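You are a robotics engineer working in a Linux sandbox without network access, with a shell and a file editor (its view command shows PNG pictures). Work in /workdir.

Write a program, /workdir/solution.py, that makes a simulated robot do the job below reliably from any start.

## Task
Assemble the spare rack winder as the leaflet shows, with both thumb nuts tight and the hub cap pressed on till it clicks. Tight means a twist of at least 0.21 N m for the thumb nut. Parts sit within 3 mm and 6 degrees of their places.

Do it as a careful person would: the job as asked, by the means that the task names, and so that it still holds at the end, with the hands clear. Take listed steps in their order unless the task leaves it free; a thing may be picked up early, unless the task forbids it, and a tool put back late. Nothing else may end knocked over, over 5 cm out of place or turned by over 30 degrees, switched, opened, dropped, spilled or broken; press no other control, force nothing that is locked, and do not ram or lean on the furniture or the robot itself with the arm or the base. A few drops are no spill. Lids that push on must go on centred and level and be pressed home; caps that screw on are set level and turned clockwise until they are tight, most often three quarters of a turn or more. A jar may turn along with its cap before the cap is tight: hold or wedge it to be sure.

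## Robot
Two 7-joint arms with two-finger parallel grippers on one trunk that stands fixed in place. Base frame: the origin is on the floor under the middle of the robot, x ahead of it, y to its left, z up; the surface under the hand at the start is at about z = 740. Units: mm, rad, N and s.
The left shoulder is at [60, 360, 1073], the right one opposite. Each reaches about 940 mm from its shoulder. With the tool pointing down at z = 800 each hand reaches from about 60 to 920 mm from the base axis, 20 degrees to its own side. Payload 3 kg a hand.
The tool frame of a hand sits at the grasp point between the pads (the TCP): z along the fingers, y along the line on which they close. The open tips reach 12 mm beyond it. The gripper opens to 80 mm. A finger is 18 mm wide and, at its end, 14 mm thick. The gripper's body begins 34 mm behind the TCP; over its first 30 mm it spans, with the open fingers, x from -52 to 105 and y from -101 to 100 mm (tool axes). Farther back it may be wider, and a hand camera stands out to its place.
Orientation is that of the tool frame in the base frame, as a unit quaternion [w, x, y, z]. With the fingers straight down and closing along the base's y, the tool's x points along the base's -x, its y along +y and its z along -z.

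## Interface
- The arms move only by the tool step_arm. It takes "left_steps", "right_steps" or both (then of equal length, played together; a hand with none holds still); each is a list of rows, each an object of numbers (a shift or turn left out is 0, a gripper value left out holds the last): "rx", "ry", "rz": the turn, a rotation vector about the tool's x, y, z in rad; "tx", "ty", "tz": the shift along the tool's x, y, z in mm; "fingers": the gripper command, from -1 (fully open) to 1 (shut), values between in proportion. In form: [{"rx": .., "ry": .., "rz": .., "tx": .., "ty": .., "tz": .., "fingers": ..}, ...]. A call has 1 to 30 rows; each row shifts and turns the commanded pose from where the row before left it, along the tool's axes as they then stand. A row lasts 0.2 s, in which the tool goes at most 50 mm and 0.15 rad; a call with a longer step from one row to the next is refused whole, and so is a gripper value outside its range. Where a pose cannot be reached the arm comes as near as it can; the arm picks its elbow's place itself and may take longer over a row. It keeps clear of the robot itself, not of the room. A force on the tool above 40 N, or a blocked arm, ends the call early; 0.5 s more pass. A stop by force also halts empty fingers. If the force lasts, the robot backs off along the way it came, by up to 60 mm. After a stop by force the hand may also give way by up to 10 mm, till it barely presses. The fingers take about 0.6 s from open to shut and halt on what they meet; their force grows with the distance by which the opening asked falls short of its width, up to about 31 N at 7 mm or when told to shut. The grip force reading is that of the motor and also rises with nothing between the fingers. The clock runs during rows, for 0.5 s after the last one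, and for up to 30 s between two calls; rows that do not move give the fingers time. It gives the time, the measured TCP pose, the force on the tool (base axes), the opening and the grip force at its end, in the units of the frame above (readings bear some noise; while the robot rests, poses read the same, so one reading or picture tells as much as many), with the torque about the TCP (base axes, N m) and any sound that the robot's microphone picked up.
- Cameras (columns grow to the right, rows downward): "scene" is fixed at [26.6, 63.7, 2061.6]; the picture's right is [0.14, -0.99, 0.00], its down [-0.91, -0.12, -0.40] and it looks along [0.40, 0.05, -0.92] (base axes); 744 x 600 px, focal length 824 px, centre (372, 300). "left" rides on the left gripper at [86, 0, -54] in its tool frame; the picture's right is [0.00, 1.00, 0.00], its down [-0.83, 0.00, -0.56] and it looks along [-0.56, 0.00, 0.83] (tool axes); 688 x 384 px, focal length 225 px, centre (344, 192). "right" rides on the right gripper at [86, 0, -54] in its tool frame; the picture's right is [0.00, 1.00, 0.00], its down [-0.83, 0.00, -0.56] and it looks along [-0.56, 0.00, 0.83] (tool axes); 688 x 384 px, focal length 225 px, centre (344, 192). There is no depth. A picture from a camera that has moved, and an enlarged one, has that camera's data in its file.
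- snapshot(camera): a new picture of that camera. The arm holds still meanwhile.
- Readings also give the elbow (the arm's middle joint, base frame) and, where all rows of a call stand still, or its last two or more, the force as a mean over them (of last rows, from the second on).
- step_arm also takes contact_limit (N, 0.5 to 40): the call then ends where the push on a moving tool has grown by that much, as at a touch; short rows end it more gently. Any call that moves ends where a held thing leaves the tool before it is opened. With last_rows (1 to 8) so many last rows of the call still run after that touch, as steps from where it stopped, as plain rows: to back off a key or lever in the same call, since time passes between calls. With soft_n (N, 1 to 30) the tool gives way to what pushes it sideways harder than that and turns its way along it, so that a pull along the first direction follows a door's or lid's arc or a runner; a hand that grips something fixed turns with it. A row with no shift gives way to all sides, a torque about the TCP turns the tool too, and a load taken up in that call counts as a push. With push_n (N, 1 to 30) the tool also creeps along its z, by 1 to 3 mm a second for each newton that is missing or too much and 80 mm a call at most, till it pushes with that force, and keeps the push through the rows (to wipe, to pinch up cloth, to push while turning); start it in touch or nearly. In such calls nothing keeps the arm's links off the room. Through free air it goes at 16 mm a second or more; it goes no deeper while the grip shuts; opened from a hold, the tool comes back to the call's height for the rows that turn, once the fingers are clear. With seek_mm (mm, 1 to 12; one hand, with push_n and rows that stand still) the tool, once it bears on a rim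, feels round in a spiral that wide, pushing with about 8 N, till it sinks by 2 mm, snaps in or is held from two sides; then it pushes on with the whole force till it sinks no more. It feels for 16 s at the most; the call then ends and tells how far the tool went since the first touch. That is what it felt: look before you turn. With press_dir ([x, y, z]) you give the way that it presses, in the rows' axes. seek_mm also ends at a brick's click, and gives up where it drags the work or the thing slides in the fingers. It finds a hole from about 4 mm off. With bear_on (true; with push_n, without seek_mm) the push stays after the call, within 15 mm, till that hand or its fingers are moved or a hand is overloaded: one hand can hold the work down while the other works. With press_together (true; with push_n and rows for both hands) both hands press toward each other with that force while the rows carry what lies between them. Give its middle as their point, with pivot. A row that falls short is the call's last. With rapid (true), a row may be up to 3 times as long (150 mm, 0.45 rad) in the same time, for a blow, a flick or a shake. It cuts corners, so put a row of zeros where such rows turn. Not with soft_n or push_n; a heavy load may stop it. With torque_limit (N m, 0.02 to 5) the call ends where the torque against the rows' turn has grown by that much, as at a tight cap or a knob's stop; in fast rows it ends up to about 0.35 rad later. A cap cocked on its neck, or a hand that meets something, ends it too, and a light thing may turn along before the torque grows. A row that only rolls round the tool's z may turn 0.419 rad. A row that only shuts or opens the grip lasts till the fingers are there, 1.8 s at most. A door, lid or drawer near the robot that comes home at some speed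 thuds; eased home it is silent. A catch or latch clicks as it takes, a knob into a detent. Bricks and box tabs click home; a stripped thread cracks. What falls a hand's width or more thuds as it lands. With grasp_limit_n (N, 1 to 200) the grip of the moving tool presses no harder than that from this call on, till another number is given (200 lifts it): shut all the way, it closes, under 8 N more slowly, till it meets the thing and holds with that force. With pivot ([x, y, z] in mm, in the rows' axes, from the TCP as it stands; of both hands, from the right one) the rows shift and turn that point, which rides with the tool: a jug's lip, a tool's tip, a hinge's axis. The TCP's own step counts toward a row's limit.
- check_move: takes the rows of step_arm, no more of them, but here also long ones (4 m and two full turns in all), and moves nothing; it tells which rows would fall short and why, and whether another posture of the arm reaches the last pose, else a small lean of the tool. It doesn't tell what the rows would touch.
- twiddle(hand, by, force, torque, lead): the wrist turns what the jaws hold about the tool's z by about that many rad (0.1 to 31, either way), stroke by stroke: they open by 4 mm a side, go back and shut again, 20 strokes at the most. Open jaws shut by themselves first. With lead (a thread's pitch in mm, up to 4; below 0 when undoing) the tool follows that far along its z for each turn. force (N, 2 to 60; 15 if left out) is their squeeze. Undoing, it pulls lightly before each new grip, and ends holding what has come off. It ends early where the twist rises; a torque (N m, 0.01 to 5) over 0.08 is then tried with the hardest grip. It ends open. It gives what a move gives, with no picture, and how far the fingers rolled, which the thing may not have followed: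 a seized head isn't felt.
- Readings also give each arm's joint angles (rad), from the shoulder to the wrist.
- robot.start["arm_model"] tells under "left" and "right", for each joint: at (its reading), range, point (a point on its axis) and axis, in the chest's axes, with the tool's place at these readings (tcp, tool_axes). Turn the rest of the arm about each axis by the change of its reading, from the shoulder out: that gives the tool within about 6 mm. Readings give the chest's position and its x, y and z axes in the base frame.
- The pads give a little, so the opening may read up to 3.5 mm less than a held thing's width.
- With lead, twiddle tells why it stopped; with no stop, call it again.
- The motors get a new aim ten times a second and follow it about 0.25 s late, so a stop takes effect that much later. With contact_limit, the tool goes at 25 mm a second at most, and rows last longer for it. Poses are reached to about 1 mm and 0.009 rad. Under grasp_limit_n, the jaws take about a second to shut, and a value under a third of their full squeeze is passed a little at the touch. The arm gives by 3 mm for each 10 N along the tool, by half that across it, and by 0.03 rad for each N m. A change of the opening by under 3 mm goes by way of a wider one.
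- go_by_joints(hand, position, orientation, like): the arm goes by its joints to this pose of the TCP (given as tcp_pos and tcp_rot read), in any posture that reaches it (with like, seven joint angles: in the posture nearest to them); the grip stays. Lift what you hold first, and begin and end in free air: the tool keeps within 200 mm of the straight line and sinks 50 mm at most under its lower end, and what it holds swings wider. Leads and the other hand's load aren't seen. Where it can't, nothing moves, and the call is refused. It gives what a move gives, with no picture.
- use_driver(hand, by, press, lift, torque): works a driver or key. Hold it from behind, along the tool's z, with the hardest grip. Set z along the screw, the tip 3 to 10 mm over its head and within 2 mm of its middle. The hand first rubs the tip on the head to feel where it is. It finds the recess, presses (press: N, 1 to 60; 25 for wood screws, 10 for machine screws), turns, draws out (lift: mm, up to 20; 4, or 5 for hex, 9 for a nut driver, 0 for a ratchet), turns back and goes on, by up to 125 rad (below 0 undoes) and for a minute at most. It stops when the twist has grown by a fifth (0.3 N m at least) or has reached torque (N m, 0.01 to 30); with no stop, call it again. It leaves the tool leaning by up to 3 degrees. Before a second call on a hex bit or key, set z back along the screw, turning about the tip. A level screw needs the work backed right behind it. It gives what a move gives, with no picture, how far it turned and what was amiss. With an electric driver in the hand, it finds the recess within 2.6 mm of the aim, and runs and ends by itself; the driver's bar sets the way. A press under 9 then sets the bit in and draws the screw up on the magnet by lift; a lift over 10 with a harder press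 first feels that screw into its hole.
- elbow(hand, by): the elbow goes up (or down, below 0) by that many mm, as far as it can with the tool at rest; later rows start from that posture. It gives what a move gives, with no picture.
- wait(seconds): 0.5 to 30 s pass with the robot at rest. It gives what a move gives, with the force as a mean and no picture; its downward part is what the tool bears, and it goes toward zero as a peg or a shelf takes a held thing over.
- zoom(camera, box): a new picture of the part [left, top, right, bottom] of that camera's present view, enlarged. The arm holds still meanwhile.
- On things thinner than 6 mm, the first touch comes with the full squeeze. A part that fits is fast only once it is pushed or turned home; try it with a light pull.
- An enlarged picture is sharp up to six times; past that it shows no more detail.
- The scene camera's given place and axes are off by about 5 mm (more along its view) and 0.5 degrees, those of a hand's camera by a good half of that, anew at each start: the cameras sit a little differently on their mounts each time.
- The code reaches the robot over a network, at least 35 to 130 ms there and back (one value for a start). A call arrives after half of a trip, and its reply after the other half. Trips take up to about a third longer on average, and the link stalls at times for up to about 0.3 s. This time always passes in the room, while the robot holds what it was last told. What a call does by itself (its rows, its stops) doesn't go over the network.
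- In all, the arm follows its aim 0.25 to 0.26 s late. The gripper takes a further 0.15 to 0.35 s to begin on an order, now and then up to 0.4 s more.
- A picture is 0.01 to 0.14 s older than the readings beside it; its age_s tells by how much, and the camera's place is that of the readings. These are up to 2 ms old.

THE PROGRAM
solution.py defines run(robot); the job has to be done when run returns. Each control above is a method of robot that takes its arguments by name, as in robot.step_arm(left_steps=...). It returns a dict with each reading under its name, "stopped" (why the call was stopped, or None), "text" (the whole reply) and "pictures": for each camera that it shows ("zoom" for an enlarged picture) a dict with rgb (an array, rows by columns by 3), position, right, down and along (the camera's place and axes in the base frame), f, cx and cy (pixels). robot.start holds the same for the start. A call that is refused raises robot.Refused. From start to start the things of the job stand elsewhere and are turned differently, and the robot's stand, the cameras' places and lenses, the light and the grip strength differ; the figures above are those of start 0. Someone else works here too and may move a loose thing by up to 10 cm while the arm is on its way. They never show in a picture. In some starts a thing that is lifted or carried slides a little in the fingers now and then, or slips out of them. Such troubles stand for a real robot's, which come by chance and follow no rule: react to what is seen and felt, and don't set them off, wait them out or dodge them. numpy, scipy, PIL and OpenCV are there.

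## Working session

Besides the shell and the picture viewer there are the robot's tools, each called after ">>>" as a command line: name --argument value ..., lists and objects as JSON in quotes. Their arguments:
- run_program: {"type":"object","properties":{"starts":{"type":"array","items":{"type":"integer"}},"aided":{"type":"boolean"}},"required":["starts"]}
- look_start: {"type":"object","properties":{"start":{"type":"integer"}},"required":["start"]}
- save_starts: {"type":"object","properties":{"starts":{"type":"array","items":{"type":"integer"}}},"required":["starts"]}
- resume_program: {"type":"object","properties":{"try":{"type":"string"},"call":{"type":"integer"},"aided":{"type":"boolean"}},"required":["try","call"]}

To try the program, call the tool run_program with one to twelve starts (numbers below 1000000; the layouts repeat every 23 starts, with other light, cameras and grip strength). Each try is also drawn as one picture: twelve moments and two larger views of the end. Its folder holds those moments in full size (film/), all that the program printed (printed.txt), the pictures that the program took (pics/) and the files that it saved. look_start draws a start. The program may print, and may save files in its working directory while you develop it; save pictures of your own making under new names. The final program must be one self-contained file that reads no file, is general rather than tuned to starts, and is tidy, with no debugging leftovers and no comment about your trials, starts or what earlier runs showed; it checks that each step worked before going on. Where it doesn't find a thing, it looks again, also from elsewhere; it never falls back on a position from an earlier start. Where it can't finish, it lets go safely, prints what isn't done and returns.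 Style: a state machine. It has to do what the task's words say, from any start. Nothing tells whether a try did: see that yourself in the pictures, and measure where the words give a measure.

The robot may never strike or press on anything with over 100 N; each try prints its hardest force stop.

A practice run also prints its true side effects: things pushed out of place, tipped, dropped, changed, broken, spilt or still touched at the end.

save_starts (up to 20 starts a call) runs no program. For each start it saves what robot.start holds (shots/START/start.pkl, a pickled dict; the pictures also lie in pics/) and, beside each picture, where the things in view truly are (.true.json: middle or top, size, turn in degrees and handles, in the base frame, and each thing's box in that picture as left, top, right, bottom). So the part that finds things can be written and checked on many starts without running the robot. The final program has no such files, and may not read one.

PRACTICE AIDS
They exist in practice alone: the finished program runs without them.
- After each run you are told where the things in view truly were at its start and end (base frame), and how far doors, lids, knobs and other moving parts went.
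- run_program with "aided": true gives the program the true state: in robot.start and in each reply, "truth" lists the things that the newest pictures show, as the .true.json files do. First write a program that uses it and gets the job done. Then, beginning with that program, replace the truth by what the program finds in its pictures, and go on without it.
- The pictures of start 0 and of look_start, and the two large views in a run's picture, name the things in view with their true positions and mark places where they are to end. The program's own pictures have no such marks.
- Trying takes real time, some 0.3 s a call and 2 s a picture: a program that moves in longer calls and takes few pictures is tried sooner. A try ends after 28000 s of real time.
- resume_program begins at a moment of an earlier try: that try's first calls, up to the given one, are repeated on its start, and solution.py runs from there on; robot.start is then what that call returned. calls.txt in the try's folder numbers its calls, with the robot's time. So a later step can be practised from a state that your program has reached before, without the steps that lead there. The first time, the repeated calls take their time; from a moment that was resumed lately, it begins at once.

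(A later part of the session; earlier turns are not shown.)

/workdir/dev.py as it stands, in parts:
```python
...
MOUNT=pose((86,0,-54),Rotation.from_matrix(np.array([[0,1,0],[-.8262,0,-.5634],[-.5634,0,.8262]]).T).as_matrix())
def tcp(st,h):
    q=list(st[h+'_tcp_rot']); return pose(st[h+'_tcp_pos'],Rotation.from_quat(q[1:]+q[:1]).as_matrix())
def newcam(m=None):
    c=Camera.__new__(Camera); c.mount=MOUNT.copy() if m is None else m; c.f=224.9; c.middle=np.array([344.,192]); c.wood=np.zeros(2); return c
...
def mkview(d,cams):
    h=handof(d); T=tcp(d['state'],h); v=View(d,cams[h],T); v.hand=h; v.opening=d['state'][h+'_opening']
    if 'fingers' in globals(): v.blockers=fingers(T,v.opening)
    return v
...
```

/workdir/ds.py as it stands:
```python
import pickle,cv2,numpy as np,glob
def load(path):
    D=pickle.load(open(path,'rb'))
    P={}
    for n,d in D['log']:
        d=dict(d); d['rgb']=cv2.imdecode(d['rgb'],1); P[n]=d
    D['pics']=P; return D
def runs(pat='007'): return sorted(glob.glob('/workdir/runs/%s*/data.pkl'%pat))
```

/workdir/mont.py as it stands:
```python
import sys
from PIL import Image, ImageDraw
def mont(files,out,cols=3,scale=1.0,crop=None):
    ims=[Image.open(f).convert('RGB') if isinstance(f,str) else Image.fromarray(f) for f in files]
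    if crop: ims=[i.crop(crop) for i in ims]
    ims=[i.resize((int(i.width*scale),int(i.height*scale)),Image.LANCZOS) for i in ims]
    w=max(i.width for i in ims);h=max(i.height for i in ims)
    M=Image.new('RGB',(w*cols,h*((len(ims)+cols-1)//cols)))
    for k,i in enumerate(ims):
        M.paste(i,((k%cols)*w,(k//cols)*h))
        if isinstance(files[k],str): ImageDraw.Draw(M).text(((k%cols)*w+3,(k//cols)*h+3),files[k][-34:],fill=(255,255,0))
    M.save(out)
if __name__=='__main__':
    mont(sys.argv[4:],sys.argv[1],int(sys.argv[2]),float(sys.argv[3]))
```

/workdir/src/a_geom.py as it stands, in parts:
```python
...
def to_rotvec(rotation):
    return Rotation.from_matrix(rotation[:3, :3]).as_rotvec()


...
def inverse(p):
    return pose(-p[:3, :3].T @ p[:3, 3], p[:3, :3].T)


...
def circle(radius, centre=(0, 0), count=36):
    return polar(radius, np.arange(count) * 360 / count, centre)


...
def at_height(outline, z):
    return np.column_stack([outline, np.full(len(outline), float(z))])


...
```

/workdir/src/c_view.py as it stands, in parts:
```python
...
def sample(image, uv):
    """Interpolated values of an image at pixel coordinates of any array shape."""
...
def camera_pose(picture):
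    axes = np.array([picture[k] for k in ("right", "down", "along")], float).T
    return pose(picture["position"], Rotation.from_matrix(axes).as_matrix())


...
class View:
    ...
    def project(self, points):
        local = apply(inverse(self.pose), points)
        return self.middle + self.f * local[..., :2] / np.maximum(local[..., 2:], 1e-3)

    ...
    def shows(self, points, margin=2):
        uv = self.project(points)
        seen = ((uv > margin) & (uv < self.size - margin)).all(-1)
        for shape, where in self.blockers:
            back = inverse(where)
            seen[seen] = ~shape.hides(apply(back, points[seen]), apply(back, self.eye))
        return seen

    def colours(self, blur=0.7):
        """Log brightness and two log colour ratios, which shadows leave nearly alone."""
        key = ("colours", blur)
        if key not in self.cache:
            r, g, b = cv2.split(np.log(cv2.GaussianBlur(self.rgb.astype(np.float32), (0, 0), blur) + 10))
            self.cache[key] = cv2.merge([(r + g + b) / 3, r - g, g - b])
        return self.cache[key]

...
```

```bash
cd /workdir; export OMP_NUM_THREADS=1; cat > c1.py <<'EOF'
from dev import *
COL={'wood':(150,100,50),'green':(0,160,0),'beige':(200,200,140),'gold':(255,200,0),'red':(255,0,0),'blue':(0,0,255),'black':(0,0,0),'white':(255,0,255),'plate':(0,220,220),'cover':(120,120,120),'tubb':(120,160,255)}
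S={k:[] for k in COL}
rng=np.random.default_rng(0)
for r in ds.runs():
    D=ds.load(r); C={h:newcam() for h in('left','right')}; PX,PY=D['plate']
    V={n:mkview(d,C) for n,d in D['pics'].items() if n.startswith('sv')}
    ref={}
    for h in C:
        a=np.vstack([V[f'sv{k}_{h}'].colours(0.7)[:150,100:600].reshape(-1,3) for k in(0,1)])
        ref[h]=np.median(a[a[:,0]>np.median(a[:,0])],0)
    print(r[-16:-9],ref)
    def add(k,P):
        for v in V.values():
            Q=P[v.shows(P)]
            if len(Q): S[k].append(sample(v.colours(0.7),v.project(Q))-ref[v.hand])
    u=lambda n:rng.uniform(-1,1,(n,3))
    add('wood',u(150)*[50,400,0]+[PX-170,PY,740]); add('green',u(40)*[90,110,0]+[PX+25,PY+260,749]); add('beige',u(40)*[60,110,0]+[PX-10,PY-260,749]); add('plate',u(20)*[40,90,0]+[PX,PY,748]); add('cover',u(20)*[15,75,0]+[PX+95,PY-260,765])
    add('tubb',u(10)*[10,50,0]+[PX-40,PY-508,745])
    for t in D['truth']:
        if t['tilt']: continue
        k={'wire drum':('white',15,0),'large gear':('gold',21,-10),'thumb nut':('gold',8,0),'small gear':('gold',7,0),'ratchet wheel':('black',5,-10),'spacer sleeve':('black',3,-20),'pawl':('red',1,-12),'hub cap':('blue',4,-4)}.get(t['name'])
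        if k: add(k[0],at_height(circle(k[1],t['centre'][:2],6),t['foot_top_z'][1]+k[2]))
ims=[]
for (i,j,xr,yr) in ((1,2,(-1.2,1.2),(-1.5,1.2)),(0,1,(-2.5,1),(-1.2,1.2)),(0,2,(-2.5,1),(-1.5,1.2))):
    im=np.full((660,660,3),255,np.uint8)
    for g in np.arange(-3,3,0.2):
        x=int((g-xr[0])/(xr[1]-xr[0])*660); y=int(660-(g-yr[0])/(yr[1]-yr[0])*660); c=(150,)*3 if abs(g)<0.01 else (230,)*3
        cv2.line(im,(x,0),(x,660),c); cv2.line(im,(0,y),(660,y),c)
    for k in COL:
        a=np.vstack(S[k]); a=a[rng.permutation(len(a))[:(6000 if k=='wood' else 1200)]]
        for p in a: cv2.circle(im,(int((p[i]-xr[0])/(xr[1]-xr[0])*660),int(660-(p[j]-yr[0])/(yr[1]-yr[0])*660)),1,COL[k],-1)
    ims.append(im)
mont(ims,'v/m.png',3)
for k in COL: a=np.vstack(S[k]); print(k,np.percentile(a,[10,50,90],axis=0).T.ravel())
EOF
python3 c1.py
```

```text
start24 {'left': array([4.54, 0.16, 0.31], dtype=float32), 'right': array([4.73, 0.17, 0.28], dtype=float32)}
start25 {'left': array([4.85, 0.22, 0.31], dtype=float32), 'right': array([4.77, 0.18, 0.29], dtype=float32)}
start26 {'left': array([4.72, 0.16, 0.28], dtype=float32), 'right': array([4.83, 0.12, 0.24], dtype=float32)}Traceback (most recent call last):
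  File "/workdir/c1.py", line 21, in <module>
    if t['tilt']: continue
       ~^^^^^^^^
KeyError: 'tilt'
```

View /workdir/v/m.png

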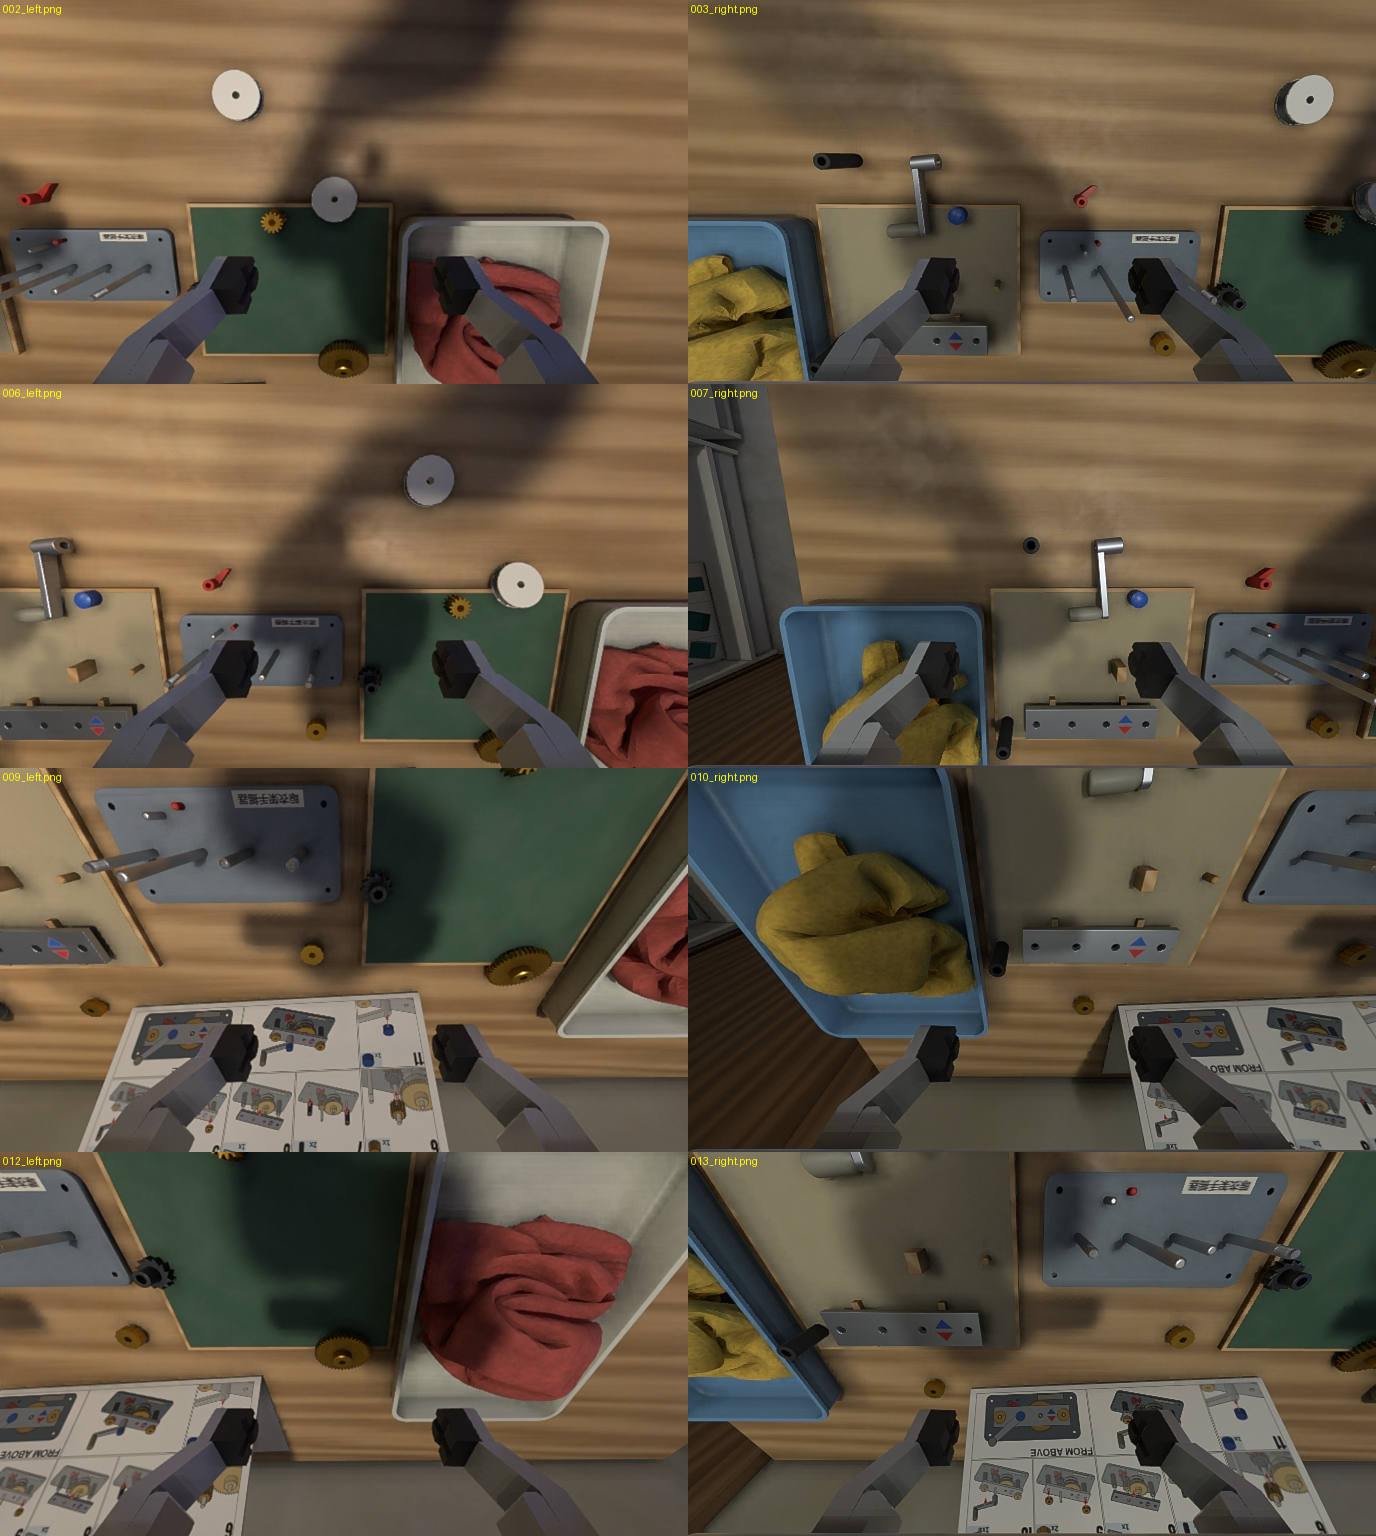

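```bash
cd /workdir; export OMP_NUM_THREADS=1; sed -i "s/if t\['tilt'\]: continue/if t.get('tilt',1): continue/" c1.py; python3 c1.py
```

```text
start24 {'left': array([4.54, 0.16, 0.31], dtype=float32), 'right': array([4.73, 0.17, 0.28], dtype=float32)}
start25 {'left': array([4.85, 0.22, 0.31], dtype=float32), 'right': array([4.77, 0.18, 0.29], dtype=float32)}
start26 {'left': array([4.72, 0.16, 0.28], dtype=float32), 'right': array([4.83, 0.12, 0.24], dtype=float32)}
start27 {'left': array([4.75, 0.11, 0.24], dtype=float32), 'right': array([4.57, 0.19, 0.28], dtype=float32)}
start28 {'left': array([4.75, 0.2 , 0.36], dtype=float32), 'right': array([4.83, 0.13, 0.34], dtype=float32)}
start29 {'left': array([4.89, 0.12, 0.28], dtype=float32), 'right': array([4.98, 0.12, 0.24], dtype=float32)}
start30 {'left': array([4.88, 0.11, 0.34], dtype=float32), 'right': array([4.97, 0.16, 0.34], dtype=float32)}
start34 {'left': array([4.79, 0.13, 0.27], dtype=float32), 'right': array([4.86, 0.09, 0.22], dtype=float32)}
start35 {'left': array([4.86, 0.18, 0.32], dtype=float32), 'right': array([4.86, 0.18, 0.31], dtype=float32)}
start42 {'left': array([4.87, 0.11, 0.24], dtype=float32), 'right': array([4.75, 0.12, 0.24], dtype=float32)}
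start44 {'left': array([4.82, 0.18, 0.31], dtype=float32), 'right': array([4.84, 0.19, 0.29], dtype=float32)}
start45 {'left': array([4.79, 0.13, 0.28], dtype=float32), 'right': array([4.76, 0.12, 0.28], dtype=float32)}
wood [-0.61 -0.1   0.08 -0.03  0.    0.03 -0.08 -0.01  0.04]
green [-1.41 -0.63 -0.45 -0.5  -0.46 -0.19 -0.19 -0.11 -0.06]
beige [-0.73 -0.07  0.08 -0.13 -0.11 -0.1  -0.11 -0.08 -0.06]
gold [-1.08 -0.64 -0.21 -0.    0.06  0.1   0.29  0.65  0.74]
red [-1.48 -0.65 -0.43  0.38  0.77  0.9  -0.22 -0.15 -0.05]
blue [-0.87 -0.34 -0.07 -0.65 -0.5  -0.34 -0.88 -0.79 -0.63]
black [-1.74 -1.39 -0.82 -0.2  -0.12 -0.04 -0.32 -0.22 -0.08]
white [-0.31  0.4   0.5  -0.18 -0.17 -0.15 -0.27 -0.24 -0.21]
plate [-0.8  -0.23 -0.06 -0.28 -0.26 -0.19 -0.37 -0.34 -0.3 ]
cover [-0.57 -0.33 -0.02 -0.22 -0.2  -0.17 -0.34 -0.3  -0.27]
tubb [-0.68 -0.37 -0.05 -0.49 -0.48 -0.46 -0.5  -0.48 -0.46]
```

View /workdir/v/m.png

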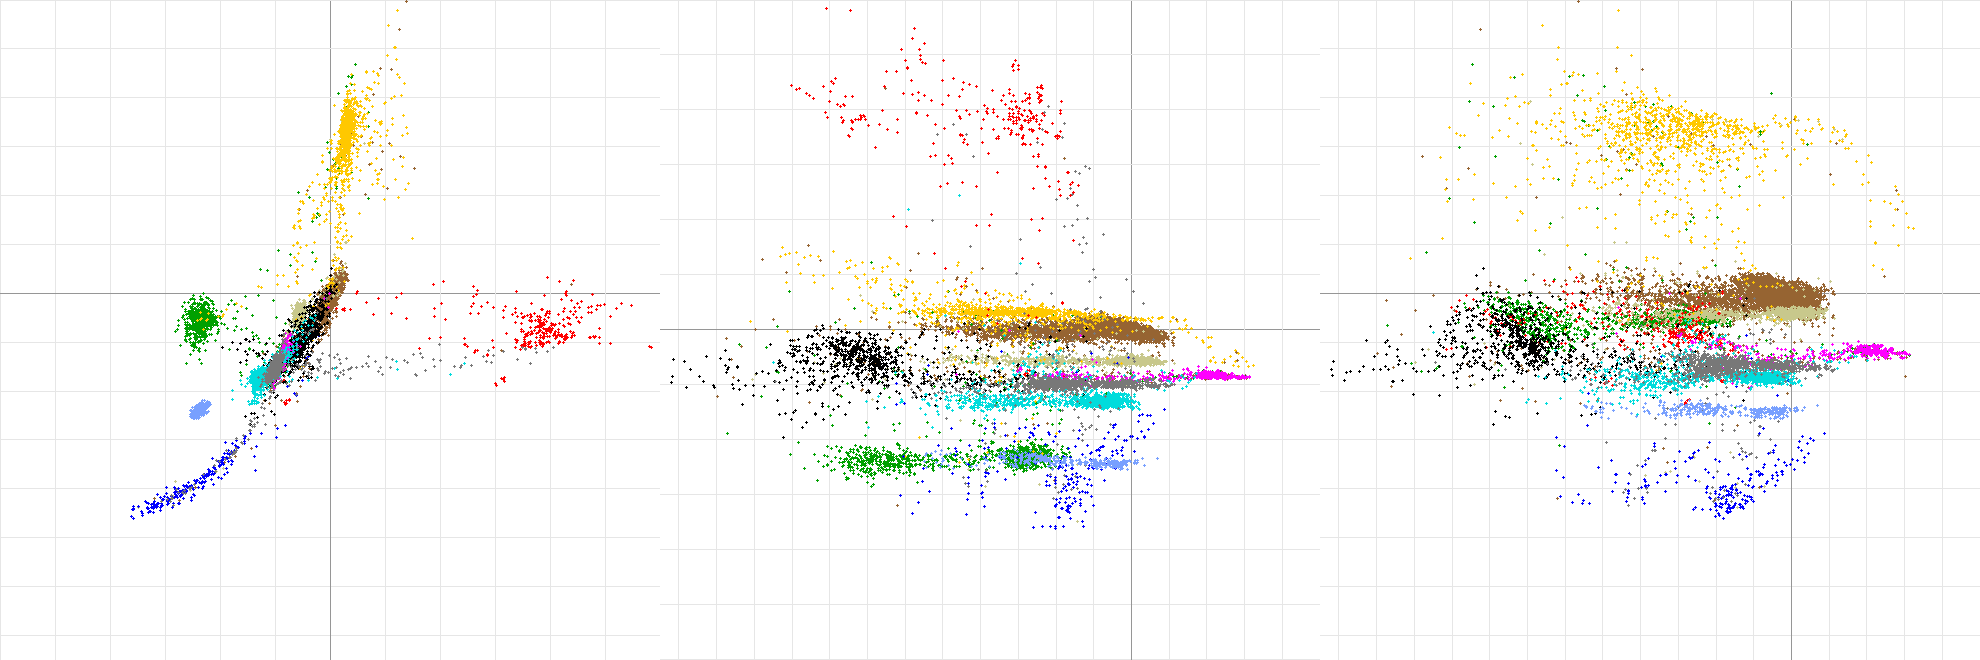

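```bash
cd /workdir; export OMP_NUM_THREADS=1; cat > c2.py <<'EOF'
from dev import *
PAL={'wood':((0,0),(0,0.06)),'mat':((-0.115,-0.08),),'green':((-0.46,-0.11),(-0.36,-0.13)),'gold':((0.05,0.45),(-0.1,0.35)),'red':((0.5,-0.15),),'blue':((-0.55,-0.78),),'grey':((-0.17,-0.22),(-0.2,-0.3)),'steel':((-0.27,-0.35),),'other':((-0.48,-0.48),)}
COL={'wood':(150,100,50),'mat':(200,200,140),'green':(0,160,0),'gold':(255,200,0),'red':(255,0,0),'blue':(0,0,255),'grey':(255,255,255),'steel':(0,220,220),'other':(255,0,255),'black':(0,0,0)}
names=list(PAL)+['black']
def classify(v,ref):
    c=v.colours(1.0)-ref
    P=np.array([p for k in PAL for p in PAL[k]]); L=np.array([i for i,k in enumerate(PAL) for p in PAL[k]])
    d=((c[...,None,1:]-P)**2*[2,1]).sum(-1); lab=L[d.argmin(-1)]
    dull=np.isin(lab,[0,1,6,7])
    lab[dull&(c[...,0]<-1.05)]=len(PAL)
    return lab
ims=[]
for r in [ds.runs()[int(i)] for i in sys.argv[1:]]:
    D=ds.load(r); C={h:newcam() for h in('left','right')}; PX,PY=D['plate']
    V={n:mkview(d,C) for n,d in D['pics'].items() if n.startswith('sv')}
    ref={}
    for h in C:
        a=np.vstack([V[f'sv{k}_{h}'].colours(0.7)[:150,100:600].reshape(-1,3) for k in(0,1)])
        ref[h]=np.median(a[a[:,0]>np.median(a[:,0])],0)
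    for n in ('sv0_right','sv3_left'):
        v=V[n]; lab=classify(v,ref[v.hand]); ims+=[v.rgb,np.array([COL[k] for k in names],np.uint8)[lab]]
mont(ims,'v/m.png',4,0.72)
EOF
python3 c2.py 0 1 3 4 7
```

```text
(no output)
```

View /workdir/v/m.png

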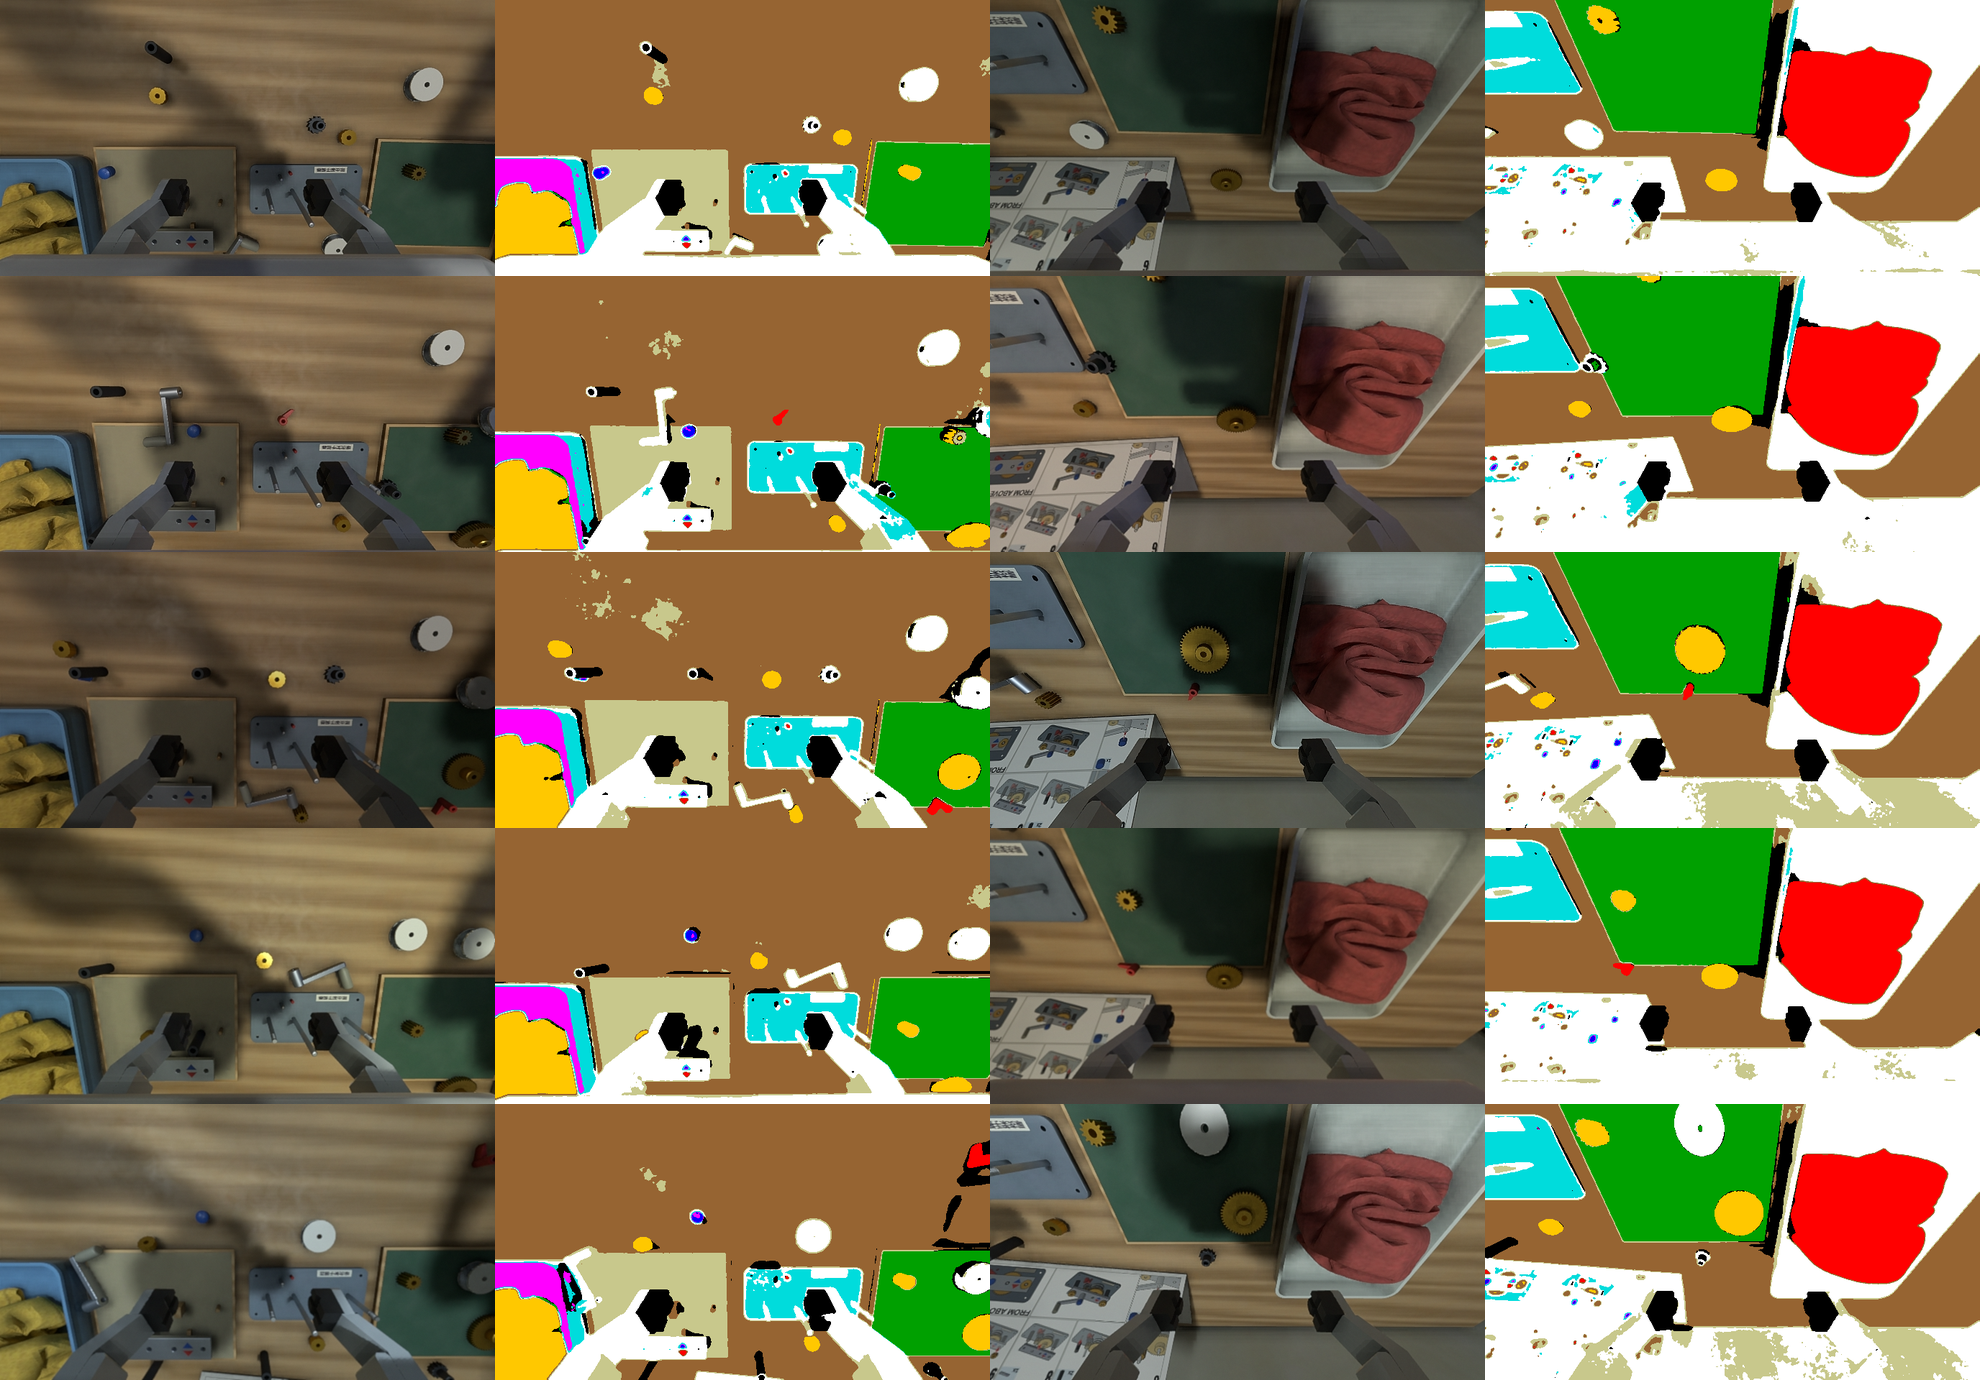

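```bash
cd /workdir; tail -n +287 runs/016_start0/calls.txt | cut -c1-220 | head -70; cut -c1-200 runs/016_start0/printed.txt | head -50
```

```text
287 399.7 s step_arm
288 399.8 s zoom
289 401.8 s step_arm
290 403.4 s step_arm
291 403.5 s zoom
292 405.3 s step_arm
293 405.4 s zoom
294 411.3 s step_arm
295 413.3 s step_arm
296 414.3 s step_arm
297 416.1 s step_arm
298 417.8 s step_arm
299 419.0 s step_arm
300 421.0 s step_arm
301 421.1 s zoom
302 426.5 s step_arm
303 428.9 s step_arm
304 429.0 s zoom
305 430.7 s step_arm
306 430.8 s zoom
307 432.0 s step_arm
308 433.0 s step_arm
309 434.4 s step_arm
310 436.0 s step_arm
311 437.6 s step_arm
312 439.2 s step_arm
313 440.4 s step_arm
314 440.5 s zoom
315 442.0 s step_arm
316 443.6 s step_arm
317 445.0 s step_arm
318 447.8 s step_arm
319 449.6 s step_arm
320 449.7 s zoom
321 451.3 s step_arm
322 451.4 s zoom
323 456.2 s step_arm
324 457.4 s step_arm
325 458.5 s step_arm
326 459.5 s step_arm
327 460.5 s step_arm
328 461.4 s step_arm
329 463.2 s step_arm
330 464.4 s step_arm
331 468.0 s step_arm
332 469.7 s step_arm
333 471.7 s step_arm
334 474.1 s step_arm
335 474.4 s zoom
336 476.0 s step_arm
337 476.1 s zoom
338 478.1 s step_arm
339 480.1 s step_arm
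340 480.2 s zoom
341 482.1 s step_arm
342 482.2 s zoom
343 483.9 s step_arm
344 485.2 s step_arm
345 486.2 s step_arm
346 487.1 s step_arm
347 488.2 s step_arm
348 489.1 s step_arm
349 490.9 s step_arm
350 492.6 s step_arm
351 493.8 s step_arm
352 495.4 s step_arm
353 495.5 s zoom
354 497.7 s step_arm
355 499.2 s step_arm
356 500.4 s step_arm
  plate [617.57  70.2  740.  ] tilt [0. 0.] yaw -90.0 0.5063441510525041
[[ -0.2   -0.01  -0.98 632.72]
 [ -0.98  -0.01   0.2  -80.98]
 [ -0.01   1.    -0.   759.19]
 [  0.     0.     0.     1.  ]] 0.7076743985078072
u [-0.98  0.2  -0.  ] 168.55923849954468
  settle 1 [-0.58 -0.37  0.24] [-0.22  0.24 -0.04]
[ 0.2   0.51  0.2   2.24 -2.04  0.49 -0.65]
down right t 416.1 p [ 565.5 -148.7  764.3] F [-0.6  0.2  0.7] T [-0.03 -0.02 -0.03] op 43.6 0.1  {}
grip right t 417.8 p [ 565.3 -148.9  764.3] F [ 0.2  0.  -0.1] T [0.   0.01 0.02] op 17.1 31.2  {}
in hand [-0.8  -0.06  0.53] tilt [0.07 0.14] yaw 0.2 0.7564228259251157
[ 0.26  0.53  0.52  2.23  0.1  -0.41 -0.4 ] [619.01  44.03 883.35] tilt [-0.01  0.31] yaw 140.0
in hand [ 0.03 -0.36 -0.24] tilt [0.03 1.26] yaw -0.2 0.7688648163842374
in hand [-0.05 -0.09 -0.08] tilt [-0.03  0.37] yaw -0.2 0.7549342223981222
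  settle 2 [0.06 0.21 0.6 ] [-0.28  0.25  0.45]
start [ -0.21  -0.46 106.45] [617.37  44.74 846.45] tilt [-0.25 -0.28] yaw 139.6
insert right t 434.4 p [552.4  92.7 890.2] F [ 1.8 -0.6  0.3] T [ 0.04 -0.08  0.15] op 17.1 30.6  {}
    [24.65  0.23 97.8 ] tilt [ 0.33 -0.33] yaw -130.1
insert right t 436.0 p [552.3  92.4 880. ] F [ 1.6 -0.5 -0.7] T [-0.02  0.05  0.  ] op 17.1 30.6  {}
    [24.95  0.13 87.6 ] tilt [ 0.33 -0.33] yaw -130.1
insert right t 437.6 p [552.7  92.  870.4] F [-0.2 -0.4 -0.3] T [ 0.04 -0.02  0.03] op 17.1 30.6  {}
    [25.49  0.36 77.91] tilt [ 0.35 -0.27] yaw -130.3
insert right t 439.2 p [552.5  92.1 860.7] F [-0.4  0.5  1. ] T [-0.1  -0.12  0.02] op 17.1 30.9  {}
    [25.51  0.41 68.63] tilt [ 0.19 -0.51] yaw -130.2
insert right t 440.4 p [552.3  92.6 859.7] F [-0.3  0.2  1.2] T [-0.02 -0.06  0.04] op 17.1 31.1 stopped in row 3 (right hand): the force on the tool changed by as much as was asked; the commanded pos
    [25.07  0.31 67.82] tilt [ 0.05 -0.58] yaw -130.2
in hand [-0.48 -0.33  1.19] tilt [0.71 0.29] yaw 0.0 0.7026879128352166
  plate [617.7   70.32 740.  ] tilt [0. 0.] yaw -90.0 0.4145457970148367
crank [24.51  1.09 64.76] tilt [ 1.34 -2.4 ] yaw -131.0 0.265165379900994
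  settle 3 [ 0.91  1.18 -0.18] [ 0.07 -0.15 -0.15]
hub right t 463.2 p [616.   44.8 835.5] F [-0.8  0.2 -0.8] T [0.   0.01 0.01] op 34.1 0.0  {}
grip right t 464.4 p [616.5  44.6 834.9] F [-1.8  1.9 -0.2] T [0.02 0.03 0.01] op 19.5 30.9  {}
turned right t 468.0 p [617.2  44.1 835.3] F [ 3.8 -0.8  1.1] T [ 0.   -0.11 -0.01] op 19.5 30.5  {}
release right t 469.7 p [616.2  44.8 835.3] F [ 0.2 -0.6 -0.6] T [-0.04 -0.01 -0.04] op 32.4 0.1  {}
[]
crank [25.25 -0.43 63.1 ] tilt [1.79 1.01] yaw 42.1 0.6578833852639495
  plate [617.6   69.77 740.  ] tilt [0. 0.] yaw -90.3 0.47232491530404425
===== cap
found [707.   -62.78 749.52] tilt [0.36 0.94] yaw -0.3 0.8985846268389698
  settle 3 [-0.01  0.36 -0.59] [-0.11  0.23  0.23]
down right t 490.9 p [706.3 -63.2 765.3] F [-0.7 -0.2 -0.4] T [-0.03  0.    0.02] op 42.5 0.0  {}
grip right t 492.6 p [706.3 -63.3 765.3] F [0.6 0.  0.6] T [ 0.03 -0.01 -0.03] op 19.5 30.5  {}
lift right t 495.4 p [708.7 -62.  920.5] F [ 0.7 -0.1 -0.6] T [-0.01  0.   -0.02] op 19.5 30.9  {}
in hand [ 0.67 -0.56 -0.02] tilt [-1.56 -1.  ] yaw 0.2 0.6469080804673991
  settle 3 [ 0.24 -0.23 -0.68] [0.17 0.17 0.23]
in hand [-0.21  0.06  0.15] tilt [ 0.02 -0.21] yaw -0.2 0.677984742304542
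  settle 3 [ 0.26 -0.17  0.07] [-0.05  0.15 -0.34]
start [ -0.22   0.19 106.93]
    [  0.88   0.39 104.83] [-0.6  0.3  0.3] ['stops so far: 2, the hardest at 47 N']
    [  1.04   0.52 104.43] [1.9 0.2 3.2] ['stops so far: 2, the hardest at 47 N']
```

```bash
cd /workdir; export OMP_NUM_THREADS=1; cat > c3.py <<'EOF'
from dev import *
s=pickle.load(open('shots/0/start.pkl','rb'))
print(s['text'][-900:])
import json; print(json.dumps(s['arm_model'])[:2500])
for k in sorted(glob.glob('shots/*/start.pkl'))[:14]:
    s=pickle.load(open(k,'rb'))
    o=[]
    for h in('left','right'):
        p=s['pictures'][h]; m=inverse(tcp(s,h))@camera_pose(p); o+=[m[:3,3].round(0),np.degrees(to_rotvec(m@inverse(MOUNT))).round(1),p['f'],np.array(s[h+'_tcp_pos']).round()]
    print(k[6:8],*o,s['chest position'])
EOF
python3 c3.py
```

```text
clock: 0.0
left_tcp_pos: [529.2, 255.5, 1047.6]
left_tcp_rot: [0.0, 0.0, 1.0, 0.0]
left_force: [-0.6, -0.5, 0.5]
left_wrist_torque: [-0.01, 0.01, 0.03]
left_opening: 80.1
left_grip_force: 0.1
left_joint angles: [0.119, -0.173, 0.099, 2.33, 0.021, 0.984, 0.204]
left_elbow: [84.9, 350.3, 1401.2]
right_tcp_pos: [635.5, -158.9, 1025.9]
right_tcp_rot: [0.0, 0.0, 1.0, 0.0]
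right_force: [0.0, 0.5, -0.2]
right_wrist_torque: [0.01, 0.01, 0.0]
right_opening: 80.0
right_grip_force: 0.1
right_joint angles: [0.271, 0.225, 0.07, 1.895, -0.017, 1.023, 0.347]
right_elbow: [203.7, -314.0, 1362.1]
chest position: [0.1, 0.1, 1073.0]
chest axes: [[1.0, 0.0004, 0.0], [-0.0004, 1.0, 0.0], [0.0, 0.0, 1.0]]
{"left": {"at": [0.11781, -0.17244, 0.09896, 2.32932, 0.02042, 0.98402, 0.20455], "range": [[-2.86234, 2.86234], [-1.72788, 1.72788], [-2.86234, 2.86234], [0.10472, 3.03687], [-2.86234, 2.86234], [-0.57596, 3.12414], [-3.64774, 2.07694]], "point": [[60.0, 360.0, 0.0], [60.0, 360.0, 0.0], [6.2, 366.4, 311.3], [85.5, 348.8, 325.4], [443.0, 273.0, 181.5], [443.0, 273.0, 181.5], [529.2, 255.2, 74.5]], "axis": [[0.0, 0.0, -1.0], [0.1176, 0.9931, 0.0], [0.1704, -0.0202, -0.9852], [0.2137, 0.9768, 0.017], [-0.8155, 0.1688, 0.5537], [0.2027, 0.9792, 0.0], [0.0, 0.0, 1.0]], "slides": [false, false, false, false, false, false, false], "tcp": [529.2, 255.2, -25.5], "tool_axes": [[-1.0, -0.0005, 0.0], [-0.0005, 1.0, 0.0], [0.0, 0.0, -1.0]]}, "right": {"at": [0.27122, 0.22445, 0.06912, 1.89508, -0.01798, 1.02259, 0.34767], "range": [[-2.86234, 2.86234], [-1.72788, 1.72788], [-2.86234, 2.86234], [0.10472, 3.03687], [-2.86234, 2.86234], [-0.57596, 3.12414], [-3.64774, 2.07694]], "point": [[60.0, -360.0, 0.0], [60.0, -360.0, 0.0], [127.8, -341.2, 308.1], [203.6, -314.2, 289.7], [552.6, -189.2, 160.0], [552.6, -189.2, 160.0], [635.3, -159.2, 53.0]], "axis": [[0.0, 0.0, 1.0], [-0.2678, 0.9635, 0.0], [0.2145, 0.0596, 0.9749], [-0.3321, 0.9431, 0.0154], [0.8023, 0.291, -0.5211], [-0.3409, 0.9401, 0.0], [-0.0001, 0.0, -1.0]], "slides": [false, false, false, false, false, false, false], "tcp": [635.3, -159.2, -47.0], "tool_axes": [[-1.0, -0.0003, 0.0001], [-0.0003, 1.0, 0.0],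 [-0.0001, 0.0, -1.0]]}}
0/ [ 88.   0. -55.] [-0.  -0.  -0.1] 224.9 [ 529.  256. 1048.] [ 86.   0. -54.] [ 0.  -0.  -0.1] 224.9 [ 636. -159. 1026.] [0.1, 0.1, 1073.0]
1/ [ 85.   0. -54.] [-0.  0.  0.] 224.9 [ 509.  185. 1028.] [ 87.  -0. -54.] [-0.  0. -0.] 224.9 [ 540. -285. 1044.] [-0.1, 0.1, 1073.0]
10 [ 85.  -1. -55.] [0.  0.1 0.1] 224.9 [ 496.  201. 1036.] [ 87.  -0. -54.] [0. 0. 0.] 224.9 [ 541. -201.  981.] [0.1, 0.1, 1072.9]
11 [ 86.  -1. -55.] [-0.  -0.  -0.1] 224.9 [ 482.  267. 1076.] [ 86.   0. -54.] [-0.  -0.  -0.1] 224.9 [ 568. -115. 1083.] [0.0, -0.1, 1073.0]
12 [ 87.  -1. -55.] [-0.   0.2 -0. ] 224.9 [ 590.  336. 1053.] [ 86.   1. -54.] [-0.   0.1 -0. ] 224.9 [ 532. -104. 1026.] [-0.1, -0.0, 1072.9]
13 [ 85.   0. -55.] [ 0.   0.  -0.1] 224.9 [ 593.  326. 1075.] [ 86.  -1. -54.] [ 0.   0.1 -0.1] 224.9 [ 650. -186. 1007.] [-0.0, -0.1, 1073.0]
14 [ 88.  -1. -55.] [ 0.   0.1 -0.2] 224.9 [490. 310. 997.] [ 86.   1. -54.] [ 0.   0.1 -0.1] 224.9 [ 599. -106.  986.] [0.0, 0.0, 1073.1]
15 [ 86.   2. -54.] [ 0.   0.1 -0.1] 224.9 [ 624.  271. 1042.] [ 86.  -0. -54.] [ 0.   0.1 -0.1] 224.9 [ 554. -123.  989.] [0.1, -0.1, 1073.0]
16 [ 86.   1. -55.] [ 0.   0.1 -0. ] 224.9 [ 615.  256. 1030.] [ 86.  -0. -54.] [0.  0.1 0.1] 224.9 [ 584. -175. 1044.] [0.1, -0.1, 1073.0]
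17 [ 87.   1. -54.] [-0.   0.1 -0.1] 224.9 [473. 265. 985.] [ 86.  -0. -54.] [-0.   0.1 -0.1] 224.9 [ 661. -228. 1029.] [-0.2, 0.0, 1073.1]
18 [ 87.   0. -55.] [-0.1  0.1  0.1] 224.9 [601. 340. 996.] [ 86.   0. -54.] [-0.   0.1  0. ] 224.9 [ 503. -216. 1003.] [-0.1, 0.1, 1072.9]
19 [ 85.   1. -55.] [0.1 0.1 0.1] 224.9 [ 547.  259. 1037.] [ 86.  -1. -54.] [0.1 0.1 0.1] 224.9 [ 521. -170. 1036.] [0.0, 0.0, 1073.0]
2/ [ 85.   0. -54.] [-0.1  0.1  0. ] 224.9 [ 546.  160. 1078.] [ 86.  -1. -54.] [-0.1  0.1  0.1] 224.9 [ 582. -314. 1028.] [0.1, -0.0, 1073.1]
20 [ 85.  -1. -55.] [ 0.   0.1 -0. ] 224.9 [639. 222. 988.] [ 86.  -0. -54.] [ 0.   0.1 -0. ] 224.9 [ 609. -250. 1029.] [0.0, -0.1, 1072.9]
```

```bash
cd /workdir; grep -l "stops so far" runs/*/printed.txt; for r in 010 013 014 015 016; do echo == $r; grep -n -o "stops so far[^']*" runs/${r}_start0/printed.txt | head -3; grep -n -i "stopped\|force on" runs/${r}_start0/printed.txt | grep -v "changed by as much" | cut -c1-260 | head -4; done; python3 - <<'EOF'
import pickle,glob
for f in sorted(glob.glob('/workdir/runs/016_start0/my_*.pkl'),key=lambda f:pickle.load(open(f,'rb'))['state']['clock']):
    s=pickle.load(open(f,'rb'))['state']; print(f[-16:],s['clock'],s.get('stops so far'),s['stopped'])
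EOF
```

```text
runs/013_start0/printed.txt
runs/016_start0/printed.txt
== 010
35:seek right t 280.9 p [618.6  -1.7 809.1] F [-0.3  0.1  0.3] T [ 0.08  0.   -0.06] op 17.2 30.8 stopped in row 3 (right hand): it sank and bears again, or is held from two sides; the commanded pose is now the measured one {}
36:['the right tool went since the first touch: [-0.9, -1.0, -38.1]', 'stopped in row 3 (right hand): it sank and bears again, or is held from two sides; the commanded pose is now the measured one']
42:seek right t 297.6 p [618.4  -2.2 808.7] F [-0.4 -0.6 -1. ] T [ 0.   -0.03 -0.03] op 17.1 31.4 stopped in row 3 (right hand): it sank and bears again, or is held from two sides; the commanded pose is now the measured one {}
43:['the right tool went since the first touch: [0.8, -3.8, -51.6]', 'stopped in row 3 (right hand): it sank and bears again, or is held from two sides; the commanded pose is now the measured one']
== 013
25:stops so far: 1, the hardest at 40 N
28:stops so far: 1, the hardest at 40 N
31:stops so far: 1, the hardest at 40 N
34:3 0.2 t 487.8 [ 2.51 -1.18 67.65] [ 2.2  2.5 -1.7] [ 0.01  0.01 -0.01] 0.0 [ 0.41  0.68  0.17  1.75 -0.18  0.72 -0.26] ['stops so far: 1, the hardest at 40 N', 'stopped in row 8 (right hand): the torque grew by the amount asked; the commanded pose is now th
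== 014
40:17 0.36 t 526.0 [-0.29 -0.16 64.42] [-0.4  1.3 -0.2] [-0.08 -0.11  0.09] 25.7 102.17747200993115 stopped in row 5 (right hand): the torque grew by the amount asked; the commanded pose is now the measured one
== 015
== 016
49:stops so far: 2, the hardest at 47 N
50:stops so far: 2, the hardest at 47 N
51:stops so far: 2, the hardest at 47 N
73:{'stopped': None, 'clock': 536.7, 'chest position': [-0.6, -0.2, 1072.9], 'chest axes': [[1.0, 0.0, 0.0007], [0.0, 1.0, 0.0002], [-0.0007, -0.0002, 1.0]], 'stops so far': '2, the hardest at 47 N', 'pictures': {}}
tart0/my_pl0.pkl 399.7 None None
0/my_crank_a.pkl 403.4 None None
0/my_crank_b.pkl 405.3 None None
0/my_crank_c.pkl 421.0 None None
0/my_crank_d.pkl 428.9 None None
0/my_crank_e.pkl 430.7 None None
0/my_crank_f.pkl 440.4 None stopped in row 3 (right hand): the force on the tool changed by as much as was asked; the commanded pose now lies on the row's line, as far along as the tool got
tart0/my_pl1.pkl 449.6 None None
0/my_crank_g.pkl 451.3 None None
0/my_crank_h.pkl 474.1 None None
tart0/my_pl2.pkl 476.0 None None
rt0/my_cap_a.pkl 480.1 None None
rt0/my_cap_b.pkl 482.1 None None
rt0/my_cap_c.pkl 495.4 2, the hardest at 47 N None
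rt0/my_cap_d.pkl 503.5 2, the hardest at 47 N None
rt0/my_cap_e.pkl 536.7 2, the hardest at 47 N None
tart0/my_pl3.pkl 541.9 2, the hardest at 47 N None
```

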